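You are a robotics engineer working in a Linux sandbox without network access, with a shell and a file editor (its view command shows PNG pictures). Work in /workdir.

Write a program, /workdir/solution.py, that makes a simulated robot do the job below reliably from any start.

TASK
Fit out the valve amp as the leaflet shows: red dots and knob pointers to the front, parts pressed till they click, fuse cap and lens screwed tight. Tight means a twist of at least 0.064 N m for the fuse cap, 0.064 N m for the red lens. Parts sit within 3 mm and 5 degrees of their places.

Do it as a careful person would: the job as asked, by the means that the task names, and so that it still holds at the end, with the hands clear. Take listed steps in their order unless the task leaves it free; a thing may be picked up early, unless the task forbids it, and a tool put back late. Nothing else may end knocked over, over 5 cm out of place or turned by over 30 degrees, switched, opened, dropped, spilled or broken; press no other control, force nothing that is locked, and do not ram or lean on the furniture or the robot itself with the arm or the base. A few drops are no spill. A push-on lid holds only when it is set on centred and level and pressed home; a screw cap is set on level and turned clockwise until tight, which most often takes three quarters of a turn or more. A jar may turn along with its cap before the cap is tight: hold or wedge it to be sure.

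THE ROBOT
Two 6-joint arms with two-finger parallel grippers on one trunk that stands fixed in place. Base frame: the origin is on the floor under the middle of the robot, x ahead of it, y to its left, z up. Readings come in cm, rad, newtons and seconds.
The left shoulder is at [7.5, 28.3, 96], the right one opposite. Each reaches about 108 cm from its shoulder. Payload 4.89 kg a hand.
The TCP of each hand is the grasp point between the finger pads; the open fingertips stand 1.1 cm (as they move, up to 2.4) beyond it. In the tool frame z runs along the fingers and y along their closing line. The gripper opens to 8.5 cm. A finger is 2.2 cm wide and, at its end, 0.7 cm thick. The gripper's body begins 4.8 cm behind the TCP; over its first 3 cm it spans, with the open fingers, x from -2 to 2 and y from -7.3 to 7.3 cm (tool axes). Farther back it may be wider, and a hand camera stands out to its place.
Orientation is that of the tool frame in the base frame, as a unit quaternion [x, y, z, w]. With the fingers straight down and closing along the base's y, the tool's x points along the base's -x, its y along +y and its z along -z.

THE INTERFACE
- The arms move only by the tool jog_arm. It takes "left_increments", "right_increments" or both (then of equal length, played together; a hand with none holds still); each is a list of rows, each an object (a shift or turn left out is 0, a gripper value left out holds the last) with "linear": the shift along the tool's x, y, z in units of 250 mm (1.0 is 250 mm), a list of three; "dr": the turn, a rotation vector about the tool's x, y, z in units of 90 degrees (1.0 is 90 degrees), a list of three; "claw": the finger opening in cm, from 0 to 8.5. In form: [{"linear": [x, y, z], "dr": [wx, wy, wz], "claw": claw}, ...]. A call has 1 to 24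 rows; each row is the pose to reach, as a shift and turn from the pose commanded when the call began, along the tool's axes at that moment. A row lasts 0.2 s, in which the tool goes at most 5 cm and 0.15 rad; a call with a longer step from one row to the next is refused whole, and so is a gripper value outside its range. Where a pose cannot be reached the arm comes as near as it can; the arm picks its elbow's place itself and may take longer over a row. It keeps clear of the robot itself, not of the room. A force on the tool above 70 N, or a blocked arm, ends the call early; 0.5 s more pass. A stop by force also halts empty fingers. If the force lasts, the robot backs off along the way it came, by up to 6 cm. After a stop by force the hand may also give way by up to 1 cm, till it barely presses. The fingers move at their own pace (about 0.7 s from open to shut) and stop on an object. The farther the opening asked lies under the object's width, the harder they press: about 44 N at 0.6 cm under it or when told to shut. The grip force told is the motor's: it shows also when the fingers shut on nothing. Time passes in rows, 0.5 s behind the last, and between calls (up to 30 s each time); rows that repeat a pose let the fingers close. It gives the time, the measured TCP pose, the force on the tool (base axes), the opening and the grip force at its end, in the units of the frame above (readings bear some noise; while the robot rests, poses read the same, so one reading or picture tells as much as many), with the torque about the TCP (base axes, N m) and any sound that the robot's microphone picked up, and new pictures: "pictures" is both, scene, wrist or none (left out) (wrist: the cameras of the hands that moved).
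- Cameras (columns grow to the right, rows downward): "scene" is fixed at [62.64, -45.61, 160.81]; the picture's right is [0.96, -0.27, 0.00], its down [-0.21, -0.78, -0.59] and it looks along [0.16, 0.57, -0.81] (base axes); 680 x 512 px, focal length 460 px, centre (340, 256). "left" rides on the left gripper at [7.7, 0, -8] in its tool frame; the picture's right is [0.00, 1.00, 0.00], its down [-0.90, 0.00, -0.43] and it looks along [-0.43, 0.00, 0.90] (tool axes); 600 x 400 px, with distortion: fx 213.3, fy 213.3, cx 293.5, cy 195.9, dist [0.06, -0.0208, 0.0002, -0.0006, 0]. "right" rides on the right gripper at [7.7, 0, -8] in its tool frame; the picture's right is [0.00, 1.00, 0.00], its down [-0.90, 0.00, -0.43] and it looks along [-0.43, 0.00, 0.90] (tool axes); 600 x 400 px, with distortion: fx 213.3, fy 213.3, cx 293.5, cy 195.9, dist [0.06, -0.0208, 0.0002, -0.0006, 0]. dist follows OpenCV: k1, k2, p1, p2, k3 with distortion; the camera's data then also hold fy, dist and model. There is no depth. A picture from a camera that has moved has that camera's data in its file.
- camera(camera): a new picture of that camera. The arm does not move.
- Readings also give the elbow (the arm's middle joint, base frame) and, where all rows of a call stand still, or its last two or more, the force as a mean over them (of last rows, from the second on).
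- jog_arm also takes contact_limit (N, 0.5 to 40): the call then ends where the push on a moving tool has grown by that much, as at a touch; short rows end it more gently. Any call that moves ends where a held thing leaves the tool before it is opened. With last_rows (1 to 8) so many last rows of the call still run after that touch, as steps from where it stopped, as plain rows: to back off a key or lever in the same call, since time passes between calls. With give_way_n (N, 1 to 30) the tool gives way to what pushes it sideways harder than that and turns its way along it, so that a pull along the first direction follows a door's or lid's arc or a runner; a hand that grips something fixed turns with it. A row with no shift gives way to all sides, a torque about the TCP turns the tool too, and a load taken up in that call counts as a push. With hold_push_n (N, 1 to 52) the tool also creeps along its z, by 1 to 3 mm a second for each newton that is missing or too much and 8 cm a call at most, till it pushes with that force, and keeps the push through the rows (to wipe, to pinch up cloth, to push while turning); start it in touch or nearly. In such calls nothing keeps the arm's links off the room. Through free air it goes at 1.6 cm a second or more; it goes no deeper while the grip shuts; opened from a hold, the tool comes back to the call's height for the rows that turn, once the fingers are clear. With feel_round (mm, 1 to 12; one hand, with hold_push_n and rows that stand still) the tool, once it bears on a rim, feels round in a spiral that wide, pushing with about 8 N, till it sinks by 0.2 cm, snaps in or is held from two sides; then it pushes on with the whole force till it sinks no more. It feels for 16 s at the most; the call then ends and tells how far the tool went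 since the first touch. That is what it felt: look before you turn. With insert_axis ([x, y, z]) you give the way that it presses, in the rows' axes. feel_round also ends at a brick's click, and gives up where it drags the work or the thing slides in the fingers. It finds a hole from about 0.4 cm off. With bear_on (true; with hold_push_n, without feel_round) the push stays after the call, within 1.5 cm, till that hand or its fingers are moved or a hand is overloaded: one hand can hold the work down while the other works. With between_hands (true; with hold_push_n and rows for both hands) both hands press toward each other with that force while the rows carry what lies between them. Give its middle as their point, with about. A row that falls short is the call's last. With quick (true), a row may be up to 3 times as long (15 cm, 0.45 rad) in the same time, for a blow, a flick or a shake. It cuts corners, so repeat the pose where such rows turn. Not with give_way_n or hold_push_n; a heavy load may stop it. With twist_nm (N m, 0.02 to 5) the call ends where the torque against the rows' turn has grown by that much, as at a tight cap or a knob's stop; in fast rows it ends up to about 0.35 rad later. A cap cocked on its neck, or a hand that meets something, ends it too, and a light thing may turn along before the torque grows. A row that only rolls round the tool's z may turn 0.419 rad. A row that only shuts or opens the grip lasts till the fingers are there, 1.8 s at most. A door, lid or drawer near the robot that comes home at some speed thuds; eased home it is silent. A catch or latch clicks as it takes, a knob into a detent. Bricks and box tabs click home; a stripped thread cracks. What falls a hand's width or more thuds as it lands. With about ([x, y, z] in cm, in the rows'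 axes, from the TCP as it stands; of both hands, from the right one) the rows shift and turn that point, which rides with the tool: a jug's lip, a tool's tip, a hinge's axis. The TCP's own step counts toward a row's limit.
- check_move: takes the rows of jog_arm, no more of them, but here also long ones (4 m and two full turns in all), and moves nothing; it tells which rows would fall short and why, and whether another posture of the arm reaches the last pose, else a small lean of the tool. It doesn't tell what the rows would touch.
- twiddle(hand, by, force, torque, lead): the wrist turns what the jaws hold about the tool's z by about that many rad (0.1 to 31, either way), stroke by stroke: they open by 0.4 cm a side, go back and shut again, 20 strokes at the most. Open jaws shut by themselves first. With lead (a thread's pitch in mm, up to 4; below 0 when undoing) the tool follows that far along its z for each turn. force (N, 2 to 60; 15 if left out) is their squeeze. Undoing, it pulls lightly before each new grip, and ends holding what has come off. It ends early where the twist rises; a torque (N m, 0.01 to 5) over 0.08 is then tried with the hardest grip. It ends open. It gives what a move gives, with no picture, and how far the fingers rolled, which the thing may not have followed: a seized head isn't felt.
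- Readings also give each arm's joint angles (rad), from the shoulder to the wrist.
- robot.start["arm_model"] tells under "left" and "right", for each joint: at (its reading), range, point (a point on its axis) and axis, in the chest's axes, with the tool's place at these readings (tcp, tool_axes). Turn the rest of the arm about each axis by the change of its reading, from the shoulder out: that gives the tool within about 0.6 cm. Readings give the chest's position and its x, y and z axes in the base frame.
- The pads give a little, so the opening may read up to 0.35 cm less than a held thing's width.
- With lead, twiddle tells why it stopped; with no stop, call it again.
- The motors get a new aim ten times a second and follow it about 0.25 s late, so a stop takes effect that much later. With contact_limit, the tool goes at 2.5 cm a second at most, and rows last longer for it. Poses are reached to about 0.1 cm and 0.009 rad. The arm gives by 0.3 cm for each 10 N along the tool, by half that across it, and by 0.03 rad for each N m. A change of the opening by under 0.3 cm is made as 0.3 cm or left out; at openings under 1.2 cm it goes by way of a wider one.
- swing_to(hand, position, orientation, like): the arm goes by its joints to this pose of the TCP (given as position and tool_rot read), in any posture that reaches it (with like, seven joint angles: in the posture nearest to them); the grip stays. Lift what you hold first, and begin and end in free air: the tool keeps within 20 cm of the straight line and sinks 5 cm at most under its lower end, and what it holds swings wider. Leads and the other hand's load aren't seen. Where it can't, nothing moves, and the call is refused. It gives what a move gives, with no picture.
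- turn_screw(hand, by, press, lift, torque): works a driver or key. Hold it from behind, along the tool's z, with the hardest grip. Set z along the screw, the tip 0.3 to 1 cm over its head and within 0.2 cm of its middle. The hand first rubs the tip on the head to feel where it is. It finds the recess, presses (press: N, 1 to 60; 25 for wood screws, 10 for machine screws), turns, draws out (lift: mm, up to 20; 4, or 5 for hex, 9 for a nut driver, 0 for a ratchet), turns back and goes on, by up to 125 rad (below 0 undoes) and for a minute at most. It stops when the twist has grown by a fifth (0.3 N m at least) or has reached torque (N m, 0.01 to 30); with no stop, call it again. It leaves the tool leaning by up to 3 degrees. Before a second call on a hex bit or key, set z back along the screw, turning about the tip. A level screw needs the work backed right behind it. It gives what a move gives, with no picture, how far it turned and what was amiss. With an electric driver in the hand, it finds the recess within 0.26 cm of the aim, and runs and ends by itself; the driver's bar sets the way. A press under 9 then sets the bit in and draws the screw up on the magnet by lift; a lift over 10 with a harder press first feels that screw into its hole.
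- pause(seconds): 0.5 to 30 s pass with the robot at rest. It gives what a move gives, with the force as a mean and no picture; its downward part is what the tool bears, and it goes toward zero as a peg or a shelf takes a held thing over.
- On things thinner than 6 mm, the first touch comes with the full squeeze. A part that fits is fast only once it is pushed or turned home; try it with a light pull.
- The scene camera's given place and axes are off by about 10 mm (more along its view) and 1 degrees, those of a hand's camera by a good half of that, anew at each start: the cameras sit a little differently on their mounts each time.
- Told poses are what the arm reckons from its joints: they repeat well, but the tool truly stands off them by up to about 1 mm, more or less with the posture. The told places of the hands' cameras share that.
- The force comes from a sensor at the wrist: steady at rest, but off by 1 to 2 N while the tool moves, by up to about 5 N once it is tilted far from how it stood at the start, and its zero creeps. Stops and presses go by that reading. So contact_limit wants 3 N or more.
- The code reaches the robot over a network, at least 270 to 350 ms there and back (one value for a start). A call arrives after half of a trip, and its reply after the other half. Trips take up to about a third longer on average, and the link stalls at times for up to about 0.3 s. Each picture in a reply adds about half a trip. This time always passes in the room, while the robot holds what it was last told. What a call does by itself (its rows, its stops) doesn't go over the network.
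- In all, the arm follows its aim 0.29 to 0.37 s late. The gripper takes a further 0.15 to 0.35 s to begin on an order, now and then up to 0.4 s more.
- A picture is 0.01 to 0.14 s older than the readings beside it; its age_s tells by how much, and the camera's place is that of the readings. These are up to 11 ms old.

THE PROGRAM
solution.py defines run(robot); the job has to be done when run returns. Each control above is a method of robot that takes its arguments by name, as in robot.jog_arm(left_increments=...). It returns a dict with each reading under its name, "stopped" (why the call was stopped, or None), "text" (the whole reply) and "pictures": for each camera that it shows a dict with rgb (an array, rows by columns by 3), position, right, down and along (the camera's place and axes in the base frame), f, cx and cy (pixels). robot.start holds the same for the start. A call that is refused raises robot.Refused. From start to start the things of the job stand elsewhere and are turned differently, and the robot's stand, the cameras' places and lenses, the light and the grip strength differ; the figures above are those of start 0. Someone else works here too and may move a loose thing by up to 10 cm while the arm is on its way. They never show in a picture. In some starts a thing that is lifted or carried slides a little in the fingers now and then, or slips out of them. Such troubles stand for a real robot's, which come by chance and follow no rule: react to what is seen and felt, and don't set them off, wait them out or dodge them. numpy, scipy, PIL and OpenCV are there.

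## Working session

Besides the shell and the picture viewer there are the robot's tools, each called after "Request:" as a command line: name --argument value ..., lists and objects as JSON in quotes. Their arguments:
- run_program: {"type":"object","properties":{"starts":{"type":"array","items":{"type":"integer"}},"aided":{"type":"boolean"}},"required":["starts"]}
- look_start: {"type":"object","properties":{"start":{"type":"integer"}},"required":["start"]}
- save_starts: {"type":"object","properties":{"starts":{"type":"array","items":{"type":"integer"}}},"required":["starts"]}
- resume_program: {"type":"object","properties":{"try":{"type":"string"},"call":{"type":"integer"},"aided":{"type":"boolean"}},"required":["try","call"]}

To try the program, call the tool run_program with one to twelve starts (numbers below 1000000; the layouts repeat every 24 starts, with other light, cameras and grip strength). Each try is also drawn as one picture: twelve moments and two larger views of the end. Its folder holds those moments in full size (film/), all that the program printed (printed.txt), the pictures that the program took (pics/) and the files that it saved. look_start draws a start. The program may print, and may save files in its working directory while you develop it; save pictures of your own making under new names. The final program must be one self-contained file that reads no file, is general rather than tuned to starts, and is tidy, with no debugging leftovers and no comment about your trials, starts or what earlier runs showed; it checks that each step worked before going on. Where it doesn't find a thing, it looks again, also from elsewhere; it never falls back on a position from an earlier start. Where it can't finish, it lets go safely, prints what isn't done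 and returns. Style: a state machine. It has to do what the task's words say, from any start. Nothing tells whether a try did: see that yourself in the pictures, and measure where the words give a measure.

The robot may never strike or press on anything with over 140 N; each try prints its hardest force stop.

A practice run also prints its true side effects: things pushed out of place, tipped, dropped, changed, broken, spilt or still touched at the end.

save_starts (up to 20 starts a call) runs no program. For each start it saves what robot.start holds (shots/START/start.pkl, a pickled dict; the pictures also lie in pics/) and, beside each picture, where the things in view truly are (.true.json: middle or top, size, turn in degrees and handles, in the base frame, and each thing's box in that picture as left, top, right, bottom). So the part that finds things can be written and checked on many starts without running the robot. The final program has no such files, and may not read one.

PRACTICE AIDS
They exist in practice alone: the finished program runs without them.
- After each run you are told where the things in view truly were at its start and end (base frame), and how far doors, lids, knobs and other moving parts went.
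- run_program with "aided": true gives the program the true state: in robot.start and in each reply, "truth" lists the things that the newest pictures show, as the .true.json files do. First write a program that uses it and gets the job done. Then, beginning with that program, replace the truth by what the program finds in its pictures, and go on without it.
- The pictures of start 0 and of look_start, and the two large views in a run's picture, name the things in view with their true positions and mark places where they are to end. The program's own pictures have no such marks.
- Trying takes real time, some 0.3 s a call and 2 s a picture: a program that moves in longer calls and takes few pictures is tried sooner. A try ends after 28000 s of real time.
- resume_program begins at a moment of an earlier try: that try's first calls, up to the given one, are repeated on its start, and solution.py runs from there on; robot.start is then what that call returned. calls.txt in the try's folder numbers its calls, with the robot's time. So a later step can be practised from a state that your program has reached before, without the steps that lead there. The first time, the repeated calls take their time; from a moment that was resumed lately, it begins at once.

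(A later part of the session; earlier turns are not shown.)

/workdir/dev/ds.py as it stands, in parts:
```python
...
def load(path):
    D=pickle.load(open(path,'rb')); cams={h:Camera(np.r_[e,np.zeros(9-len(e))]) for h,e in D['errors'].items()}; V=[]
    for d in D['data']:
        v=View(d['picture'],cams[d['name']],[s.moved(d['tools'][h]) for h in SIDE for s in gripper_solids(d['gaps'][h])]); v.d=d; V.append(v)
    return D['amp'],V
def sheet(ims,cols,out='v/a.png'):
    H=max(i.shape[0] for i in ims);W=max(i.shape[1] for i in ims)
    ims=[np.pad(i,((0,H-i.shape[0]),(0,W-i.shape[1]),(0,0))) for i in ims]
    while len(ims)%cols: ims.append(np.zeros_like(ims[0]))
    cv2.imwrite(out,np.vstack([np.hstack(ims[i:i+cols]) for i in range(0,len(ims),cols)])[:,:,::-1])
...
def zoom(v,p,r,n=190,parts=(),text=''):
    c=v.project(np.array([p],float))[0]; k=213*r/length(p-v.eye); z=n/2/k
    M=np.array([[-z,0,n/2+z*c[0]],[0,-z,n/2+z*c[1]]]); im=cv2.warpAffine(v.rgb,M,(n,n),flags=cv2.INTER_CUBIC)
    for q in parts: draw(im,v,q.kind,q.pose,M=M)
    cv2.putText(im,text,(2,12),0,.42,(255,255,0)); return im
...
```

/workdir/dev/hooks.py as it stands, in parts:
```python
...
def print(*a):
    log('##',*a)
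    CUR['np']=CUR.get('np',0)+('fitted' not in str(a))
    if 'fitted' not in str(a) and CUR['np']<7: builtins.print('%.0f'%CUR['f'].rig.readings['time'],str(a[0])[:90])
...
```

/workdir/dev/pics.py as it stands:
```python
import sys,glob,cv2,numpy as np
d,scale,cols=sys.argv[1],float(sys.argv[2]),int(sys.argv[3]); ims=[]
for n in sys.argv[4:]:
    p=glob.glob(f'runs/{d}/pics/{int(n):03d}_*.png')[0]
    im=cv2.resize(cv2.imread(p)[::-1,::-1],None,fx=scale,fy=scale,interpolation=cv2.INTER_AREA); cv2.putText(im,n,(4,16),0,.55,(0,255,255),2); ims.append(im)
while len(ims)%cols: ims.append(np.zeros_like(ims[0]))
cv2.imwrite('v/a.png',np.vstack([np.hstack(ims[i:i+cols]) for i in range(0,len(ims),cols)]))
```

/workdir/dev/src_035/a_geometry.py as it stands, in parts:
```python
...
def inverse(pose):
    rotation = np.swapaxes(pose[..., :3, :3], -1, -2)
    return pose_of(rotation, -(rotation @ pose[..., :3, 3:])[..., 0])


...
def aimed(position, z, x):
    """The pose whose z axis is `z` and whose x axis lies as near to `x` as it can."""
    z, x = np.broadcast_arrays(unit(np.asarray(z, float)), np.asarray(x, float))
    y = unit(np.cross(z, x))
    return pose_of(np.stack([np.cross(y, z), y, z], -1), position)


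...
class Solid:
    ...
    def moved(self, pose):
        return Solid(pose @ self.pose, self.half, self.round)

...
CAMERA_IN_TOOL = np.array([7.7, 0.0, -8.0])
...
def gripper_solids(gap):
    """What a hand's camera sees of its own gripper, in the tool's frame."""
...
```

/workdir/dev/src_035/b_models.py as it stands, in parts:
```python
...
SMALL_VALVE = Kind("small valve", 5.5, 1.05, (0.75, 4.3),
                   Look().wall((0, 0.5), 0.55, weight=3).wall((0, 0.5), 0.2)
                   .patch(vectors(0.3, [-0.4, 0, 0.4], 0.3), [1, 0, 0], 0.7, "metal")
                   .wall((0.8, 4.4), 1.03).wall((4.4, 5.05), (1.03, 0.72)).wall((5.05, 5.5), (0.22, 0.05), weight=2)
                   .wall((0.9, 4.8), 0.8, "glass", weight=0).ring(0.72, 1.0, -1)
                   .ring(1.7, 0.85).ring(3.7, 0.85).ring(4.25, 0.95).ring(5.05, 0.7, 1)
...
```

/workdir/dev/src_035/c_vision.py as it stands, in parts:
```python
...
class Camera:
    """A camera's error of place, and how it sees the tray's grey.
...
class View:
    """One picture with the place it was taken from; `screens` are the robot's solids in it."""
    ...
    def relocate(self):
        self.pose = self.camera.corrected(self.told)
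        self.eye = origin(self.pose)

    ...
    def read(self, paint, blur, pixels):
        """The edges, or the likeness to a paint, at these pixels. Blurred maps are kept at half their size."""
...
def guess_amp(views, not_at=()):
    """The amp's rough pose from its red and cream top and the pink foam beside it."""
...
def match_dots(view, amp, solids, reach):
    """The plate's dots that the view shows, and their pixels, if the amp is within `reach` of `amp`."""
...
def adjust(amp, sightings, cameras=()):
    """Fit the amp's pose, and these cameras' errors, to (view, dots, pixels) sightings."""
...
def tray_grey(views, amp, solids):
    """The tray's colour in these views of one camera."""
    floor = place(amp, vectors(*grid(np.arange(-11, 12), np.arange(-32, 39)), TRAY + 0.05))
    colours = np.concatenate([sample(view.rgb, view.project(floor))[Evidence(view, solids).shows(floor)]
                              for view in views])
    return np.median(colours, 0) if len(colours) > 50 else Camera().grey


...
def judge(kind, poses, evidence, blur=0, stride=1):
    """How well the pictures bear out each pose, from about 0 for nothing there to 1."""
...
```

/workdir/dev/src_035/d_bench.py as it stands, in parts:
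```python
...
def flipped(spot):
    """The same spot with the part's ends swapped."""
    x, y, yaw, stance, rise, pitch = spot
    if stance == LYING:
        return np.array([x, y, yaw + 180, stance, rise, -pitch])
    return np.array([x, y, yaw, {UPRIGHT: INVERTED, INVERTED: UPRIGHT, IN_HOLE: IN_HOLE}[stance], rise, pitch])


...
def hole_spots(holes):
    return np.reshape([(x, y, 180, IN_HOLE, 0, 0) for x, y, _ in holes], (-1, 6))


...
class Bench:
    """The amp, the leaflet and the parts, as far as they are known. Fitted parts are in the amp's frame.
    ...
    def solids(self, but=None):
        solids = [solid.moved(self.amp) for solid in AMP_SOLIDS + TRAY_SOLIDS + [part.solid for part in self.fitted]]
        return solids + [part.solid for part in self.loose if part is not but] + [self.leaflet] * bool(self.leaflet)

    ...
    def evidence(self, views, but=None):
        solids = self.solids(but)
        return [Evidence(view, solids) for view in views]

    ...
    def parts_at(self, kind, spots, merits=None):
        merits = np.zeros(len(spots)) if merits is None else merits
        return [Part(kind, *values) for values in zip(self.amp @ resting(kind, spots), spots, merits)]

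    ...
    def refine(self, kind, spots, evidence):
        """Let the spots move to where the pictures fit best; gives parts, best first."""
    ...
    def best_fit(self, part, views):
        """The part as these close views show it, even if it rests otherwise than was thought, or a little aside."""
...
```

```bash
cd /workdir && cat src/e_motion.py; cat dev/hooks.py
```

```text
# ---------------------------------------------------------------- moving the arms

class Setback(Exception):
    """A step did not work; the state machine decides how to go on."""


class Rig:
    """The robot with its newest readings, and what each hand holds."""

    def __init__(self, robot, bench):
        self.robot, self.bench, self.readings = robot, bench, dict(robot.start)
        self.cameras = {name: Camera() for name in ("scene", *SIDE)}
        self.held, self.parked, self.clicked = dict.fromkeys(SIDE), set(), False

    def tool(self, hand):
        rotation = Rotation.from_quat(self.readings[hand + "_tool_rot"]).as_matrix()
        return self.cameras[hand].arm_offset @ pose_of(rotation, self.readings[hand + "_position"])

    def gap(self, hand):
        return round(float(np.clip(self.readings[hand + "_finger_gap"], 0, WIDE_OPEN)), 1)

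    def force(self, hand):
        return np.array(self.readings[hand + "_wrist_force"])

    def pinches(self, hand):
        """Whether the fingers press on something between them."""
        return self.readings[hand + "_grip_force"] > 3 and self.gap(hand) > 0.15

    def call(self, control, **arguments):
        try:
            reply = getattr(self.robot, control)(**arguments)
        except self.robot.Refused as refusal:
            raise Setback(f"{control} was refused: {refusal}")
        self.readings.update(reply)
        self.clicked |= "snap" in str(reply.get("heard"))
        return reply

    def view(self, name, picture=None):
        picture = picture or self.call("camera", camera=name)["pictures"][name]
        screens = [solid.moved(self.tool(hand)) for hand in SIDE for solid in gripper_solids(self.gap(hand))]
        return View(picture, self.cameras[name], screens, self.tool(name) if name in SIDE else None)

    def jog(self, hand, poses, claw=None, **options):
        """Go through these tool poses, a row each, till a call is stopped."""
        for first in range(0, len(poses), 24):
            steps = inverse(self.tool(hand)) @ poses[first:first + 24]
            turns = Rotation.from_matrix(steps[:, :3, :3]).as_rotvec()
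            rows = [{"linear": (origin(step) / 25).tolist(), "dr": (by / (np.pi / 2)).tolist()}
                    for step, by in zip(steps, turns)]
            if claw is not None:
                rows = [dict(row, claw=float(claw)) for row in rows]
            reply = self.call("jog_arm", **{hand + "_increments": rows}, **options)
            if reply["stopped"]:
                break
        return reply

    def grip(self, hand, claw):
        return self.call("jog_arm", **{hand + "_increments": [{"claw": float(claw)}]})

    def follow(self, hand, path, step, claw=None, **options):
        """Follow a finely drawn path, easing in and out, at `step` cm a row."""
        change = inverse(path[:-1]) @ path[1:]
        turns = Rotation.from_matrix(change[:, :3, :3]).magnitude()
        progress = np.r_[0, np.cumsum(np.maximum(length(origin(change)) / step, turns / 0.125))]
        total = progress[-1]
        rows = int(total + 1.5) + 1
        pace = np.minimum(np.minimum(np.arange(1, rows + 1), np.arange(rows, 0, -1)), 2)
        at = np.interp(np.cumsum(pace) / pace.sum() * total, progress, np.arange(len(path)))
        below = np.minimum(at.astype(int), len(change) - 1)
        poses = path[below] @ part_way(change[below], at - below)
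        return self.jog(hand, poses, claw, **options)

    def slide(self, hand, goal, step=1.0, claw=None, **options):
        """Go straight to the goal."""
        start = self.tool(hand)
        return self.follow(hand, start @ part_way(inverse(start) @ goal, np.linspace(0, 1, 9)), step, claw, **options)

    def settle(self, hand, goal):
        for _ in range(2):
            miss = inverse(self.tool(hand)) @ goal
            if length(origin(miss)) < 0.04 and Rotation.from_matrix(miss[:3, :3]).magnitude() < 0.004:
                return
            self.slide(hand, goal)

    def balls(self, hand, gap=None):
        """Balls that cover the gripper and what it holds, in the tool's frame."""
        balls, held = gripper_balls(self.gap(hand) if gap is None else gap), self.held[hand]
        return np.concatenate([balls, place_balls(held.pose, held.kind.balls)]) if held else balls

    def body(self, hand):
        """Balls that cover a whole arm where it is now."""
        tool = self.tool(hand)
        return np.concatenate([place_balls(tool, self.balls(hand)), arm_at(hand, posture_for(hand, tool)[0])[1]])

    def route(self, hand, goal, claw=None):
        """The shortest of a family of arches to the goal that keeps clear of everything."""
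        start, end = posture_for(hand, np.array([self.tool(hand), goal]))[0]
        balls = self.balls(hand) if claw is None else np.concatenate([self.balls(hand), gripper_balls(claw)])
        groups, other = [self.bench.solids(), *[[guard] for guard in self.bench.guards()]], self.body(OTHER[hand])
        t = np.linspace(0, 1, 41)[:, None]
        blend = t ** 3 * (10 - 15 * t + 6 * t * t)
        nearest, limit = min(NEAREST, start[1]), max(REACH - 1.5, length(start[1:3]), length(end[1:3]))
        best = (-np.inf, None)
        arches = sorted(product((0, 3, 6, 10, 15, 21, 28), (0, 6, 14, 24)), key=lambda arch: arch[0] + 1.5 * arch[1])
        for lift, back in arches if self.bench.unseen else [(None, 0), *arches]:
            postures = start + blend * (end - start)
            if lift is not None:
                top = max(start[2], end[2]) + lift
                postures[:, 2] += (1 - t[:, 0] ** 5 - (1 - t[:, 0]) ** 5) * (top - postures[:, 2])
                postures[:, 1] -= back * np.sin(np.pi * t[:, 0]) ** 2
            postures[:, 1] = np.clip(postures[:, 1], nearest, np.sqrt(limit ** 2 - postures[:, 2] ** 2))
            path, arm = arm_at(hand, postures)
            moving = np.concatenate([place_balls(path, balls), arm], 1)
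            room = np.array([gap_between(moving, other) - 1, *[clearance(moving, solids) for solids in groups]])
            gone = np.r_[0, np.cumsum(length(np.diff(origin(path), axis=0)))]
            wanted = np.minimum(room[:, :1] + 0.2 * gone, room[:, -1:] + 0.2 * (gone[-1] - gone)) - 0.15
            best = max(best, ((room - np.minimum(wanted, 2.2)).min(), path), key=lambda option: option[0])
            if best[0] >= 0:
                break
        if best[0] < -0.7:
            raise Setback(f"no clear way for the {hand} arm")
        return np.concatenate([[self.tool(hand)], best[1][1:]])

    def travel(self, hand, goal, claw=None):
        """Go to the goal through free air, with the other arm out of the way."""
        self.park(OTHER[hand])
        self.parked.discard(hand)
        self.fly(hand, goal, claw)

    def fly(self, hand, goal, claw=None):
        cramped = claw and clearance(place_balls(self.tool(hand), gripper_balls(claw)), self.bench.obstacles()) < 1
        path = self.route(hand, goal, None if cramped else claw)
        reply = self.follow(hand, path, 2.6 if self.held[hand] else 4.0, None if cramped else claw)
        if reply["stopped"] or length(origin(self.tool(hand)) - origin(goal)) > 1.5:
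            raise Setback(f"the {hand} arm did not get through: {reply['stopped']}")
        if cramped:
            self.grip(hand, claw)

    def park(self, hand):
        """Draw the arm back, out of the other's way."""
        if hand in self.parked:
            return
        middle = heading(origin(self.bench.amp) - shoulder(hand))
        swing, far, high = grid(np.arange(-10, 61, 10), (42, 50), (104, 112))
        tools = (shift(*shoulder(hand)[:2], high) @ turn("z", middle + SIDE[hand] * swing) @ shift(far)
                 @ turn("z", 180) @ POINTING_DOWN)
        posture, slack = posture_for(hand, tools)
        moving = np.concatenate([place_balls(tools, self.balls(hand)), arm_at(hand, posture)[1]], 1)
        room = clearance(moving, self.bench.obstacles(), cap=5)
        merits = 10 * room + np.minimum(slack, 5) - 0.2 * np.abs(swing - 50) - 0.1 * (far + high)
        self.fly(hand, tools[merits.argmax()])
        self.parked.add(hand)

    def viewpoints(self, hand, target, toward, distance, roll=None):
        """Tool poses, best first, whose camera sees the target from about `toward` and `distance`."""
        count = 2500
        spread = RANDOM.uniform(0, 1, (count, 1)) ** 2
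        ways = unit(unit(toward) + 0.7 * spread * RANDOM.normal(size=(count, 3)))
        far = distance * (1 + 1.2 * spread[:, 0] * RANDOM.uniform(0, 1, count))
        sight = turn("y", -RANDOM.uniform(12, 28, count)) @ turn("x", RANDOM.uniform(-10, 10, count))
        tools = aimed(target + ways * far[:, None], -ways, RANDOM.normal(size=(count, 3)))
        tools = tools @ inverse(sight) @ shift(*-CAMERA_IN_TOOL)
        posture, slack = posture_for(hand, tools)
        now = posture_for(hand, self.tool(hand))[0]
        cost = (angle(ways, toward) / 12 + 5 * np.log(far / distance) + angle(axis_of(tools, "z"), -UP) / 50
                + 0.5 * np.abs(posture - now)[:, 3:].sum(1))
        if roll is not None:
            cost += angle(axis_of(tools, "x")[:, :2], roll[:2]) / 20
        solids, other = self.bench.obstacles(), self.body(OTHER[hand])
        for solid in self.bench.solids():
            cost += 4 * (solid.depth(target, ways.astype(np.float32)) < far)
        reached = np.flatnonzero(slack > 1.5)
        for these in np.array_split(reached[np.argsort(cost[reached])], 5):
            moving = np.concatenate([place_balls(tools[these], self.balls(hand, WIDE_OPEN)),
                                     arm_at(hand, posture[these])[1]], 1)
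            high = (moving[..., 2] - moving[..., 3]).min(1) > PLATE_HEIGHT + TABLE + 7
            yield from tools[these[high & (clearance(moving, solids) > 1.5) & (gap_between(moving, other) > 3)]]

    def look(self, hand, target, toward, distance, roll=None):
        """A picture of the target, or None if the hand can't get one."""
        self.park(OTHER[hand])
        for tool in islice(self.viewpoints(hand, target, toward, distance, roll), 4):
            try:
                self.route(hand, tool, WIDE_OPEN)
            except Setback:
                continue
            self.travel(hand, tool, WIDE_OPEN)
            return self.still_view(hand)

    def still_view(self, hand):
        self.call("jog_arm", **{hand + "_increments": [{}]})
        return self.view(hand)

    def lower(self, hand, depth):
        """Go straight down till something is touched, or by this depth."""
        return self.slide(hand, shift(z=-depth) @ self.tool(hand), 0.5, contact_limit=4.5)

    def feel_round(self, hand, millimetres):
        """Feel round for the hole under a light push; tells whether the part sank into it."""
        down = -UP @ self.tool(hand)[:3, :3]
        slant = {"insert_axis": down.tolist()} if down[2] < 0.995 else {}
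        rows = {hand + "_increments": [{}] * 8}
        return self.call("jog_arm", **rows, hold_push_n=8, feel_round=millimetres, **slant)["stopped"]

    def give_way(self, hand, free):
        """Go along with a push from the side till the force is about what it was in free air."""
        for _ in range(4):
            aside = (self.force(hand) - free) * [1, 1, 0]
            if length(aside) > 3:
                self.nudge(hand, 0.02 * aside)

    def nudge(self, hand, way):
        """Move the arm's aim by this vector, whether or not the tool can follow."""
        way = way @ self.tool(hand)[:3, :3] / 25
        rows = [{"linear": (way * min(row / 3, 1)).tolist()} for row in range(1, 6)]
        return self.call("jog_arm", **{hand + "_increments": rows})

    def press(self, hand, force, travel):
        """Press harder and harder till it clicks, the fingers slide, or it has gone this far or hard; then ease off."""
        start, depth, last = origin(self.tool(hand)), 0.0, 0.0
        while not self.clicked and depth < 5 and start[2] - self.tool(hand)[2, 3] < travel:
            now = self.force(hand)[2]
            if now > force - 2 or (self.held[hand] and 20 < now < last + 2):
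                break
            step, last = float(np.clip(0.04 * (force - now), 0.1, 0.35)), now
            if self.nudge(hand, -step * UP)["stopped"]:
                return
            depth += step
        self.nudge(hand, origin(self.tool(hand)) - (start - depth * UP))

    def twist(self, hand):
        """The torque against a clockwise turn, as a mean of the last reading and a new one."""
        last = self.readings[hand + "_moment"][2]
        return (last + self.call("pause", seconds=0.5)[hand + "_moment"][2]) / 2

    def is_hemmed_in(self, hand):
        """Whether the held part, lifted a little, meets a wall on either side."""
        across, pushes = axis_of(self.tool(hand), "y"), []
        for way in (0.2 * UP, 0.35 * across, -0.7 * across, 0.35 * across - 0.2 * UP):
            self.nudge(hand, way)
            pushes.append(dot(self.force(hand), across))
        return min(pushes[0] - pushes[1], pushes[2] - pushes[0]) > 2


def part_way(step, share):
    """A share of a step: its shift along a straight line, its turn about a fixed axis."""
    turns = Rotation.from_matrix(step[..., :3, :3]).as_rotvec()
    return pose_of(spin(turns * share[:, None])[:, :3, :3], origin(step) * share[:, None])


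# ======== dev hooks
import resource,pickle,time,traceback,builtins
LOG=open('log.txt','w'); CUR={}; SHOTS=[]; np.set_printoptions(precision=2,suppress=True,linewidth=200)
def log(*a): builtins.print('%4.0f'%CUR['f'].rig.readings['time'] if CUR else '',*a,file=LOG,flush=True)
def print(*a):
    log('##',*a)
    CUR['np']=CUR.get('np',0)+('fitted' not in str(a))
    if 'fitted' not in str(a) and CUR['np']<7: builtins.print('%.0f'%CUR['f'].rig.readings['time'],str(a[0])[:90])
NAMES={'power valve':'black power valve','rectifier':'brown rectifier valve','capacitor':'can capacitor','small valve':'small valve','shield':'valve shield','knob':'cream knob','fuse':'mains fuse','fuse cap':'fuse cap','lens':'red lens','cage':'valve guard'}
def terr(p):
    T=[t for t in CUR.get('truth') or [] if t['name']==NAMES[p.kind.name]]
    if not T: return ''
    t=min(T,key=lambda t:length(p.middle-t['centre'])); s='ERR%s tilt%s'%(p.middle-t['centre'],t['tilt'])
    return s+(' yaw%.1f'%wrap(heading(axis_of(p.pose,'x'))-t['yaw']+90) if p.kind.mark and t['tilt']<20 else '')
def desc(p): return '%s %s m%.2f %s'%(p.kind.name,p.spot.round(1) if p.spot is not None else 'seat',p.merit,terr(p))
def patch(cls,name,after):
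    f=getattr(cls,name)
    def g(self,*a,**k):
        r=f(self,*a,**k); after(self,r,*a,**k); return r
    g.__name__=name; setattr(cls,name,g)
def _call(rig,r,control,**k):
    if r.get('truth'): CUR['truth']=r['truth']
    h=k.get('camera') or ('left' if 'left_increments' in k else 'right')
    if control=='camera':
        pic=dict(r['pictures'][h]); pic['rgb']=cv2.imencode('.jpg',pic['rgb'],[1,93])[1]; f=CUR['f']
        SHOTS.append(dict(name=h,picture=pic,truth=r.get('truth'),tools={x:rig.tool(x) for x in SIDE},gaps={x:rig.gap(x) for x in SIDE},time=rig.readings['time'],state=CUR.get('state'),amp=f.bench.amp,
            held=rig.held.get(h) and (rig.held[h].kind.name,rig.held[h].pose),part=f.part and (f.part.kind.name,f.part.pose,f.part.spot),
            loose=[(p.kind.name,p.pose,p.spot) for p in f.bench.loose],fitted=[(p.kind.name,p.pose) for p in f.bench.fitted]))
    elif r['stopped'] or r.get('heard') not in (None,'snap') or 'hold_push_n' in k:
        f=CUR['f']; o={x:y for x,y in k.items() if 'incr' not in x and x!='insert_axis'}
        log('   call',*o.values(),'F',rig.force(h),'M%.3f'%r[h+'_moment'][2],'gap',r[h+'_finger_gap'],'over%.2f'%f.height_over_target() if rig.held[h] else '',r.get('heard') or '',str(r['stopped']).split(': ')[-1][:28],*[l[-22:] for l in r['text'].split('\n') if 'first touch' in l])
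patch(Rig,'call',_call)
patch(Fitter,'examine',lambda f,r,h,p:log('  exam',h[0],len(r),desc(p)))
patch(Fitter,'read_mark',lambda f,r,h,p,v:log('  mark',len(v),terr(p)))
_fm=find_mark
def find_mark(*a):
    r=_fm(*a); CUR['mark']=r; return r
patch(Fitter,'follow_mark',lambda f,r,v:log('  held mark',np.array(CUR.get('mark',0)),terr(f.held)))
patch(Fitter,'follow_slip',lambda f,r,v:(f.plan.target.spot is None and f.held.kind.mark) or log('  held',terr(f.held)))
patch(Fitter,'felt_at',lambda f,r,h:log('  FELT',h,terr(f.held)))
patch(Rig,'twist',lambda g,r,h:CUR.setdefault('tw',[]).append('%.3f'%r))
patch(Fitter,'tighten',lambda f,r:log('  tighten',*CUR.pop('tw'),r.__name__,'turned%.0f'%f.turned,terr(f.held)))
patch(Fitter,'start_thread',lambda f,r:log('  rolls',f.strokes.first,f.strokes.last))
patch(Strokes,'follow',lambda s,r,a,T,F:log('   stroke %.0f'%CUR['f'].turned,F,(origin(T)-origin(s.centre)).round(2)))
patch(Fitter,'take_stock',lambda f,r:log('  stock',*['%s%.0f'%(p.kind.name[:3],100*p.merit) for p in f.bench.loose],*[desc(p) for p in f.bench.loose if p.stance not in (IN_HOLE,UPRIGHT)][:0]))
patch(Fitter,'survey',lambda f,r:log('  amp',origin(f.bench.amp),heading(axis_of(f.bench.amp,'x')).round(2),f.planner.hands,bool(f.bench.leaflet)))
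def _plan(f,r):
    if r==f.pick: P=f.plan; log('  plan %.1f'%P.cost,P.hand,'tilt%.0f lean%.0f'%(angle(axis_of(P.grasp,'z'),-UP),angle(axis_of(f.part.pose@P.grasp,'z'),-UP)),'tip%.1f'%place(P.grasp,[(0,0,fingertip(P.width))])[0,2],'w',P.width,'->',P.target.spot)
patch(Fitter,'inspect',_plan)
patch(Rig,'nudge',lambda g,r,h,w:CUR.setdefault('n',[]).append('%.0f@%.2f'%(g.force(h)[2] if abs(w[2])>.09 else length(g.force(h)[:2]),CUR['f'].height_over_target() if g.held[h] else g.tool(h)[2,3])))
patch(Rig,'press',lambda g,r,h,*a:log('   press',*CUR.pop('n',[]),'click' if g.clicked else ''))
patch(Rig,'is_hemmed_in',lambda g,r,h,*a:log('   hemmed',*CUR.pop('n',[]),r))
for n in 'find_amp survey look_around take_stock choose inspect pick lift carry line_up enter set_down press_home press_on_top screw release recover'.split():
    def mk(n,f):
        def g(self): CUR['state']=n; return f(self)
        g.__name__=n; return g
    setattr(Fitter,n,mk(n,getattr(Fitter,n)))
def run(robot):
    f=CUR['f']=Fitter(robot); globals().get('setup',lambda f:0)(f)
    try: f.run()
    except Exception: builtins.print(traceback.format_exc()[-700:]); log(traceback.format_exc())
    builtins.print('END notes',CUR.get('np',0),'fitted',len(f.bench.fitted),'t',f.rig.readings['time'],'cpu%.0f'%time.process_time(),'MB',resource.getrusage(0).ru_maxrss//1024)
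    pickle.dump(dict(data=SHOTS,amp=f.bench.amp,errors={h:c.error for h,c in f.rig.cameras.items()},greys={h:c.grey for h,c in f.rig.cameras.items()},leaflet=f.bench.leaflet and (f.bench.leaflet.pose,f.bench.leaflet.half)),open('shots.pkl','wb'))
```

```bash
cd /workdir && python dev/pics.py 037_start193 0.8 3 506 512 516 523 526 529 532 537 546; grep -n "" runs/037_start193/calls.txt | sed -n 505,565p | cut -c1-220
```

```text
505:505 1050.7 s jog_arm
506:506 1052.5 s jog_arm
507:507 1053.7 s jog_arm
508:508 1054.2 s camera
509:509 1060.8 s jog_arm
510:510 1066.6 s jog_arm
511:511 1067.8 s jog_arm
512:512 1068.1 s camera
513:513 1070.3 s jog_arm
514:514 1071.7 s jog_arm
515:515 1073.1 s jog_arm
516:516 1075.1 s jog_arm
517:517 1077.1 s jog_arm
518:518 1079.1 s jog_arm
519:519 1081.1 s jog_arm
520:520 1083.2 s jog_arm
521:521 1100.8 s jog_arm
522:522 1102.8 s jog_arm
523:523 1104.8 s jog_arm
524:524 1106.0 s jog_arm
525:525 1106.4 s camera
526:526 1108.9 s jog_arm
527:527 1110.2 s jog_arm
528:528 1110.5 s camera
529:529 1112.6 s jog_arm
530:530 1114.0 s jog_arm
531:531 1115.5 s jog_arm
532:532 1117.5 s jog_arm
533:533 1119.5 s jog_arm
534:534 1121.5 s jog_arm
535:535 1123.6 s jog_arm
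536:536 1125.6 s jog_arm
537:537 1143.2 s jog_arm
538:538 1145.2 s jog_arm
539:539 1147.0 s jog_arm
540:540 1148.2 s jog_arm
541:541 1148.6 s camera
542:542 1150.8 s jog_arm
543:543 1152.0 s jog_arm
544:544 1152.5 s camera
545:545 1154.6 s jog_arm
546:546 1156.0 s jog_arm
547:547 1157.3 s jog_arm
548:548 1159.3 s jog_arm
549:549 1161.3 s jog_arm
550:550 1163.3 s jog_arm
551:551 1165.3 s jog_arm
552:552 1167.4 s jog_arm
553:553 1185.0 s jog_arm
554:554 1186.9 s jog_arm
555:555 1188.9 s jog_arm
556:556 1190.9 s jog_arm
557:557 1192.9 s jog_arm
558:558 1194.9 s jog_arm
559:559 1196.1 s jog_arm
560:560 1196.5 s camera
561:561 1200.0 s jog_arm
562:562 1201.3 s jog_arm
563:563 1201.7 s camera
564:564 1203.8 s jog_arm
565:565 1205.8 s jog_arm
```

View /workdir/v/a.png

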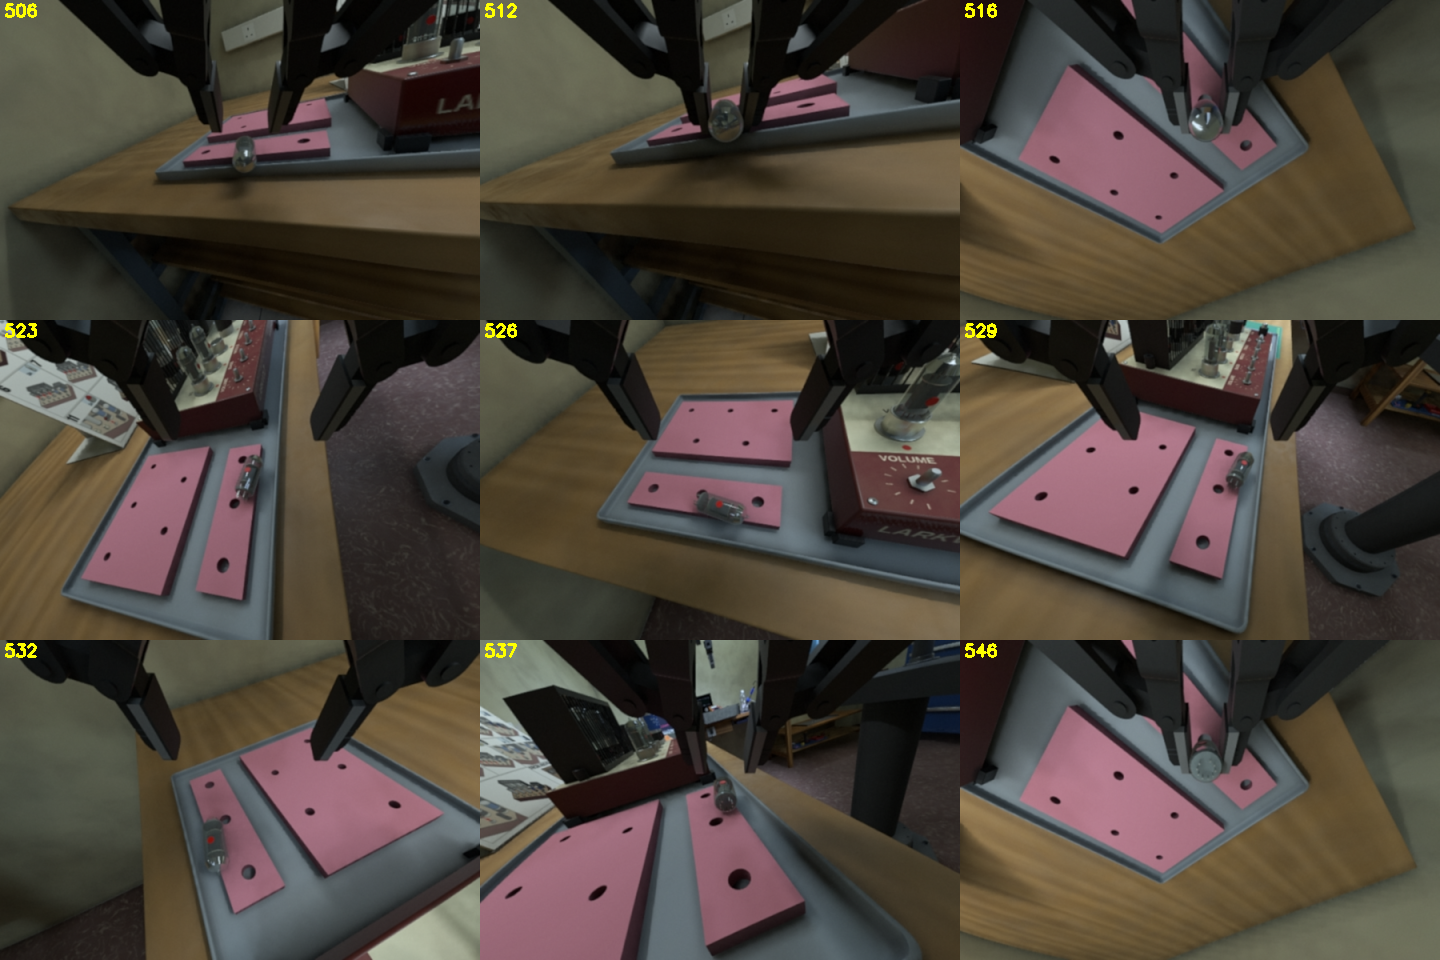

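```bash
cd /workdir && grep -n "CAMERA_IN_TOOL" src/*.py | head; cat > dev/replay.py <<'EOF'
exec(open('/workdir/dev/ds.py').read())
import json,os
from PIL import Image
def loadpics(d,upto=9999):
    cams={n:Camera() for n in ('scene','left','right')}; V={}
    mount=None
    for p in sorted(glob.glob(f'/workdir/runs/{d}/pics/*.png')):
        n,name=os.path.basename(p)[:-4].split('_'); n=int(n)
        if n>upto: break
        pic=json.load(open(p[:-4]+'.json')); pic['rgb']=np.array(Image.open(p).convert('RGB'))
        told=aimed(pic['position'],pic['along'],pic['right'])
        if name=='scene': V[n,name]=View(pic,cams[name],[]); continue
        mount=aimed(CAMERA_IN_TOOL,[-0.43,0,0.90],[0,1,0]); tool=told@inverse(mount)
        V[n,name]=View(pic,cams[name],[s.moved(tool) for s in gripper_solids(8.5)],tool)
    b=Bench(); b.amp=guess_amp([v for (n,_),v in V.items() if n==0])
    S=[(k,v) for k,v in V.items() if k[0]>0][:16]; sight=[]
    for k,v in S[:6]:
        dots,px=match_dots(v,b.amp,b.solids(),4.5)
        if len(dots)>=5:
            sight.append((v,dots,px)); b.amp=adjust(b.amp,sight,[c for c in (cams['left'],cams['right']) if any(s[0].camera is c for s in sight)])
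    C=[cams['left'],cams['right']]
    for reach in (1.8,.6):
        sg=[(v,*match_dots(v,b.amp,b.solids(),reach)) for _,v in S]
        for _,v in S: v.relocate()
        sg=[(v,*match_dots(v,b.amp,b.solids(),reach)) for _,v in S]
        b.amp=adjust(b.amp,[o for o in sg if len(o[1])>=3],C)
    for v in V.values(): v.relocate()
    for c in C: c.grey=tray_grey([v for _,v in S if v.camera is c],b.amp,b.solids())
    return b,{k[0]:v for k,v in V.items() if k[0]>0}
EOF
cat > /tmp/t1.py <<'EOF'
exec(open('/workdir/dev/replay.py').read())
b,V=loadpics('037_start193',560); print(b.amp,V[523].camera)
views=[V[n] for n in (523,526,529,532)]
p=b.parts_at(SMALL_VALVE,hole_spots(SMALL_VALVE.holes))[1]; b.loose=[p]
ims=[]
for k in (2,3,4):
    f=b.best_fit(p,views[:k]); print(k,f.spot,f.merit,f.lead)
ev=b.evidence(views,p)
g=b.refine(SMALL_VALVE,np.array([flipped(f.spot)]*4),ev)[0]; print(g.spot,g.merit)
for e in ev: print(judge(SMALL_VALVE,np.array([f.pose,g.pose]),[e]))
for parts in ([],[f],[g]):
    ims+=[zoom(v,f.middle,4,330,parts) for v in views]
sheet(ims,4)
EOF
export OMP_NUM_THREADS=1; python /tmp/t1.py
```

```text
src/a_geometry.py:192:CAMERA_IN_TOOL = np.array([7.7, 0.0, -8.0])
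src/e_motion.py:164:        tools = tools @ inverse(sight) @ shift(*-CAMERA_IN_TOOL)
[[ 1.   -0.    0.   81.5 ]
 [ 0.    1.    0.   13.53]
 [ 0.    0.    1.   79.7 ]
 [ 0.    0.    0.    1.  ]] Camera(error=array([ 0.18, -0.4 ,  0.43, -0.  , -0.01, -0.01, -0.06, -0.03, -0.04]), grey=array([ 88.,  96., 100.]))
2 [ -9.87  25.25 257.81   1.     0.04   3.29] 0.27939910004044044 0.034403220254212136
3 [ -9.78  25.29 256.45   1.    -0.03   6.79] 0.2913468716981602 0.019043049477622143
4 [-9.62 26.24 75.65  1.   -0.02  5.28] 0.30252645001758854 0.054359771546061975
[ -9.67  25.74 255.73   1.    -0.07  -4.07] 0.252144194278365
[0.21 0.16]
[0.29 0.28]
[0.27 0.22]
[0.3  0.24]
```

View /workdir/v/a.png

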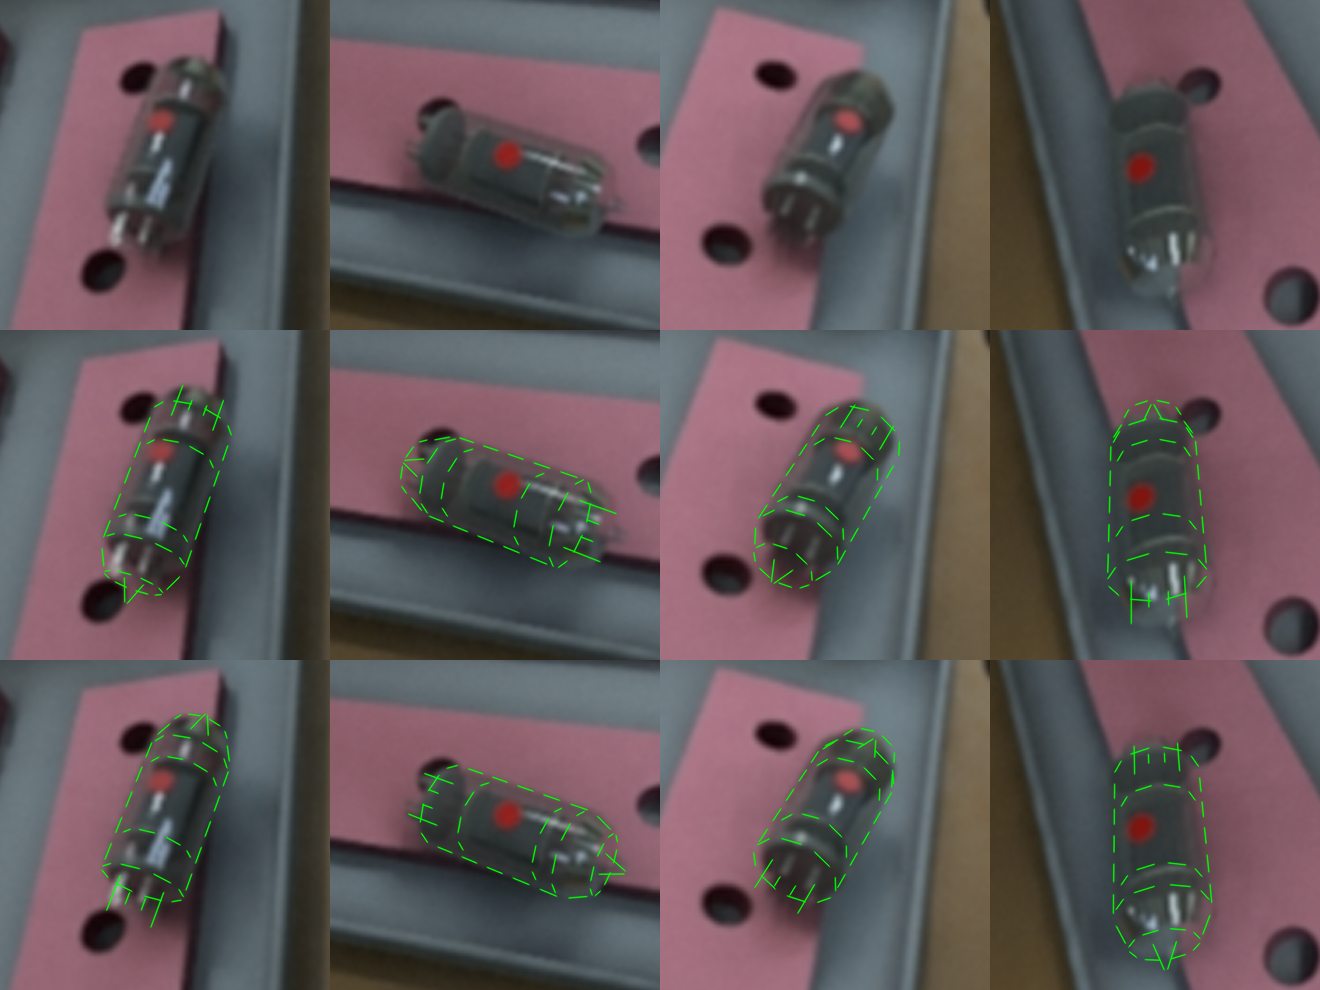

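```bash
cd /workdir && grep -n "FOAM" src/a_geometry.py | head; for f in $(grep -lE "exam . [0-9] small valve \[ *[-0-9.]+ +[-0-9.]+ +[-0-9.]+ +1\. " runs/*/log.txt); do echo "== $f $(ls $(dirname $f)/shots.pkl 2>/dev/null | wc -l)"; grep -E -A5 "exam . [0-9] small valve \[ *[-0-9.]+ +[-0-9.]+ +[-0-9.]+ +1\. " $f | grep -E "exam . [0-9] small|call|##|plan" | cut -c1-150 | head -7; done 2>/dev/null | tail -120
```

```text
== runs/022_start1/log.txt 1
 155   exam l 3 small valve [-11.9  27.5  17.2   1.    0.1   1.1] m0.30 ERR[-0.03 -0.07 -0.03] tilt91
1004   exam l 3 small valve [-11.8  27.5  17.5   1.    0.1   0.8] m0.34 ERR[-0.1  -0.06 -0.04] tilt91
1004   plan 10.7 left tilt45 lean37 tip2.9 w 2.1 -> [ -8.   28.5 180.    3.    0.    0. ]
1036    call 4.5 F [ 0.8 -1.1  2.3] M0.000 gap 2.03 over0.24  the force on the tool change
1049   exam l 2 small valve [ -7.6  28.7 180.    3.   -0.    0. ] m0.20 ERR[-1.23 -0.61  1.14] tilt90
1215   exam l 2 small valve [-8.9 28.  29.3  1.  -0.1 -2.2] m0.46 ERR[ 0.   -0.09 -0.06] tilt90
1215   plan 13.2 left tilt53 lean35 tip3.1 w 2.1 -> [ -8.   28.5 180.    3.    0.    0. ]
== runs/022_start7/log.txt 1
 166   exam l 6 small valve [ -6.5  17.1 227.9   1.   -0.1  -0.7] m0.21 ERR[-1.2  -0.61 -0.02] tilt90
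 950   exam l 6 small valve [ -6.4  17.1 227.7   1.   -0.   -0.7] m0.25 ERR[-1.22 -0.57  0.02] tilt90
 950   plan 4.2 left tilt100 lean11 tip0.9 w 2.1 -> [ -9.5  24.  270.    1.    0.    0. ]
 967    call 7 F [ 0.3 -0.2  3.1] M0.020 gap 2.68   the force on the tool change
 969 ## pick: touched something at the small valve
 998   exam l 6 small valve [ -6.4  17.1 227.8   1.   -0.1  -0.3] m0.23 ERR[-1.21 -0.59 -0.05] tilt90
 998   plan 4.4 left tilt106 lean17 tip0.9 w 2.1 -> [-9.5 24.  90.   1.   0.   0. ]
== runs/025_start25/log.txt 1
 151   exam l 6 small valve [-11.1  28.  386.3   1.   -0.1   0.2] m0.18 ERR[ 0.68  0.46 -0.1 ] tilt91
 855   exam l 6 small valve [-11.2  27.6 378.3   1.   -0.1   0.7] m0.23 ERR[ 0.54  0.11 -0.12] tilt91
 855   plan 12.1 left tilt45 lean45 tip2.3 w 2.1 -> [ -8.   28.5 180.    3.    0.    0. ]
 883 ## carry: dropped
 884 ## the small valve is no longer where it was
 934   exam l 6 small valve [ -3.8  24.7 436.    1.   -0.    3.7] m0.22 ERR[0.2  0.43 0.34] tilt90
 969   exam l 6 small valve [ -4.   24.1 616.1   1.   -0.1  -2.9] m0.21 ERR[ 0.03 -0.08  0.15] tilt90
== runs/025_start28/log.txt 1
 988   exam r 0 small valve [  1.1 -10.6 250.2   1.   -0.    0.4] m0.21 ERR[  4.11 -11.78  -1.99] tilt43
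1002   exam r 0 small valve [  3.7  -9.8 259.1   1.   -0.1  -3.3] m0.18 ERR[  6.78 -10.94   4.3 ] tilt43
1098   exam l 0 small valve [  9.7   5.1 259.1   1.   -0.    0.7] m0.33 ERR[11.62 -1.46 -1.88] tilt0 yaw-102.0
1114   exam l 0 small valve [ 10.8  10.2 258.    1.   -0.1   2.1] m0.30 ERR[13.89  9.   -6.63] tilt43
1128   exam l 0 small valve [ 10.6   6.4 152.5   2.    0.    3.7] m0.30 ERR[13.63  5.19 -5.45] tilt43
1146   exam l 0 small valve [11.2 -4.1 78.   1.   0.   1.4] m0.26 ERR[14.24 -5.28 -6.26] tilt43
1211   exam l 0 small valve [-1.8 13.1 64.6  2.   0.   6.1] m0.31 ERR[0.19 0.95 1.4 ] tilt0 yaw63.6
== runs/025_start34/log.txt 1
 825   exam r 5 small valve [  8.4 -34.3 273.8   1.   -0.1  -0.6] m0.41 ERR[ 0.03 -0.17 -0.03] tilt90
 825   plan 12.5 right tilt53 lean36 tip2.4 w 2.1 -> [ -8.   22.5 180.    3.    0.    0. ]
 865    call 4.5 F [-0.1  0.6  3. ] M-0.070 gap 2.01 over0.20  the force on the tool change
 886   exam l 2 small valve [ -7.9  22.4 180.    3.    0.    0. ] m0.44 ERR[ 0.08 -0.07  0.07] tilt0 yaw-2.1
== runs/025_start39/log.txt 1
 980   exam l 6 small valve [ -3.6  20.5 354.9   1.   -0.1  -0.4] m0.20 ERR[ 0.13  0.06 -0.06] tilt79
 990   exam l 2 small valve [ -7.9  28.5 180.    3.    0.    0. ] m0.43 ERR[ 0.07 -0.02  0.05] tilt0 yaw24.9
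 990   plan 1.7 left tilt0 lean0 tip1.9 w 2.1 -> None
1073   exam l 6 small valve [ -3.7  20.4 352.4   1.   -0.   -3.5] m0.23 ERR[ 0.12 -0.02  0.  ] tilt79
1073   plan 12.1 left tilt45 lean37 tip1.6 w 2.1 -> [ -8.   22.5 180.    3.    0.    0. ]
1110    call 4.5 F [-2.  -1.9  1. ] M0.100 gap 2.04 over0.11  the force on the tool change
1124   exam l 2 small valve [ -7.9  22.4 180.    3.    0.    0. ] m0.34 ERR[0.04 0.06 0.07] tilt0 yaw26.9
== runs/028_start31/log.txt 1
 211   exam r 6 small valve [  2.1  25.2 540.7   1.   -0.2  -5.9] m0.31 ERR[ 0.1 -0.  -0.1] tilt91
 223   exam r 2 small valve [ -7.9  34.5 180.    3.   -0.    0. ] m0.34 ERR[0.12 0.03 0.06] tilt0 yaw-20.1
 223   plan 6.4 right tilt30 lean30 tip2.1 w 2.1 -> None
3326   exam r 0 small valve [  2.1  25.2 540.7   1.   -0.2  -5.9] m0.31 ERR[ 0.5 -6.  -0.1] tilt91
3326 ## the small valve is no longer where it was
3367   exam r 3 small valve [ -9.8  31.  167.6   1.    0.1   3.3] m0.24 ERR[-4.16  7.23  1.1 ] tilt90
3404 ## the capacitor is no longer where it was
== runs/028_start32/log.txt 1
 244   exam l 3 small valve [-3.6 24.6 94.5  1.   0.  -1.8] m0.26 ERR[0.01 0.06 0.34] tilt90
 256   exam l 2 small valve [ -7.9  34.5 180.    3.   -0.    0. ] m0.35 ERR[0.07 0.02 0.01] tilt0 yaw-20.0
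 256   plan 2.3 left tilt0 lean0 tip1.5 w 2.1 -> None
 434   exam l 3 small valve [-3.9 24.5 93.4  1.   0.  -2.8] m0.27 ERR[ 0.03 -0.06  0.05] tilt90
 434   plan 16.3 left tilt53 lean40 tip1.1 w 2.0 -> [ -1.5  37.  180.    0.    0.    0. ]
 468    call 4.5 F [ 3.9 -4.  -0.7] M0.550 gap 2.0 over0.06  the force on the tool change
== runs/029_start121/log.txt 1
 139   exam l 3 small valve [-12.   27.5 195.1   1.   -0.   -1.2] m0.31 
 166   plan 1.4 left tilt0 lean0 tip5.2 w 2.9 -> None
1208   exam l 3 small valve [-12.   27.4 195.5   1.    0.   -0.1] m0.33 
1208   plan 12.1 left tilt53 lean39 tip3.4 w 2.1 -> [ -8.   28.5 180.    3.    0.    0. ]
1248    call 4.5 F [ 2.7 -0.4 -3.1] M0.220 gap 2.04 over0.75  the force on the tool change
1274    call 8 4 F [14.5 -2.1  5.6] M0.180 gap 2.04 over0.21  None : [-0.18, 0.14, -0.09]
== runs/029_start127/log.txt 1
 164   exam l 3 small valve [ -5.3  17.6 207.2   1.   -0.    1.1] m0.26 
 872   exam l 3 small valve [ -5.3  17.6 206.9   1.    0.    1.9] m0.30 
 872   plan 6.0 left tilt93 lean22 tip0.8 w 2.1 -> [ -9.5  24.  270.    1.    0.    0. ]
 903    call 4.5 F [-1.3  0.2  1.6] M0.020 gap 2.03 over0.09  the force on the tool change
 939   exam l 6 small valve [ -9.5  24.4 449.8   1.   -0.    0.8] m0.38 
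 939   plan 12.0 left tilt53 lean40 tip2.2 w 2.1 -> [ -8.   28.5 180.    3.    0.    0. ]
 972    call 4.5 F [-0.7 -1.   2.2] M0.020 gap 2.03 over0.67  the force on the tool change
== runs/031_start145/log.txt 1
 158   exam l 3 small valve [-12.   27.4 196.6   1.    0.1  -2. ] m0.33 
 184   plan 1.4 left tilt0 lean0 tip5.2 w 2.9 -> None
 829   exam l 3 small valve [-11.9  27.4 195.9   1.    0.1  -1.3] m0.35 
 829   plan 11.8 left tilt45 lean44 tip2.3 w 2.1 -> [ -8.   28.5 180.    3.    0.    0. ]
 864    call 4.5 F [ 0.6  4.  -1.7] M-0.350 gap 1.99 over0.77  the force on the tool change
 890    call 8 4 F [10.2  2.1  6.1] M-0.460 gap 1.99 over0.27  None  [-0.02, -0.09, -0.03]
== runs/031_start155/log.txt 1
 615   exam l 0 small valve [23.8 18.1 98.8  1.   0.2 -0.4] m0.19 
 737   exam l 0 small valve [  9.6 -10.5  85.5   1.   -0.2   0.7] m0.35 
 749   exam l 2 small valve [-9.2 28.3 93.1  0.  -0.2  0.1] m0.31 
 766   exam l 2 small valve [ -9.8  34.1 230.3   0.   -0.1   3.2] m0.25 
 884   exam l 0 small valve [10.2 12.7 62.3  1.  -0.1 -2.8] m0.25 
== runs/035_start175/log.txt 1
 167   exam l 4 small valve [ -5.2  17.6 207.6   1.   -0.    2.4] m0.25 
 178   plan 1.3 left tilt0 lean0 tip5.2 w 2.9 -> None
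 858   exam l 4 small valve [ -5.3  17.6 207.3   1.   -0.1   0.8] m0.29 
 858   plan 6.3 left tilt94 lean20 tip0.8 w 2.1 -> [-9. 33. 90.  1.  0.  0.]
 890    call 4.5 F [ 0.7 -0.6  0.4] M0.030 gap 2.05 over-0.02  the force on the tool change
 908   exam l 3 small valve [-8.5 33.  89.6  1.  -0.1 -0.4] m0.44 
 908   plan 15.4 left tilt90 lean0 tip3.3 w 2.1 -> [ -9.  26. 270.   1.   0.   0.]
```

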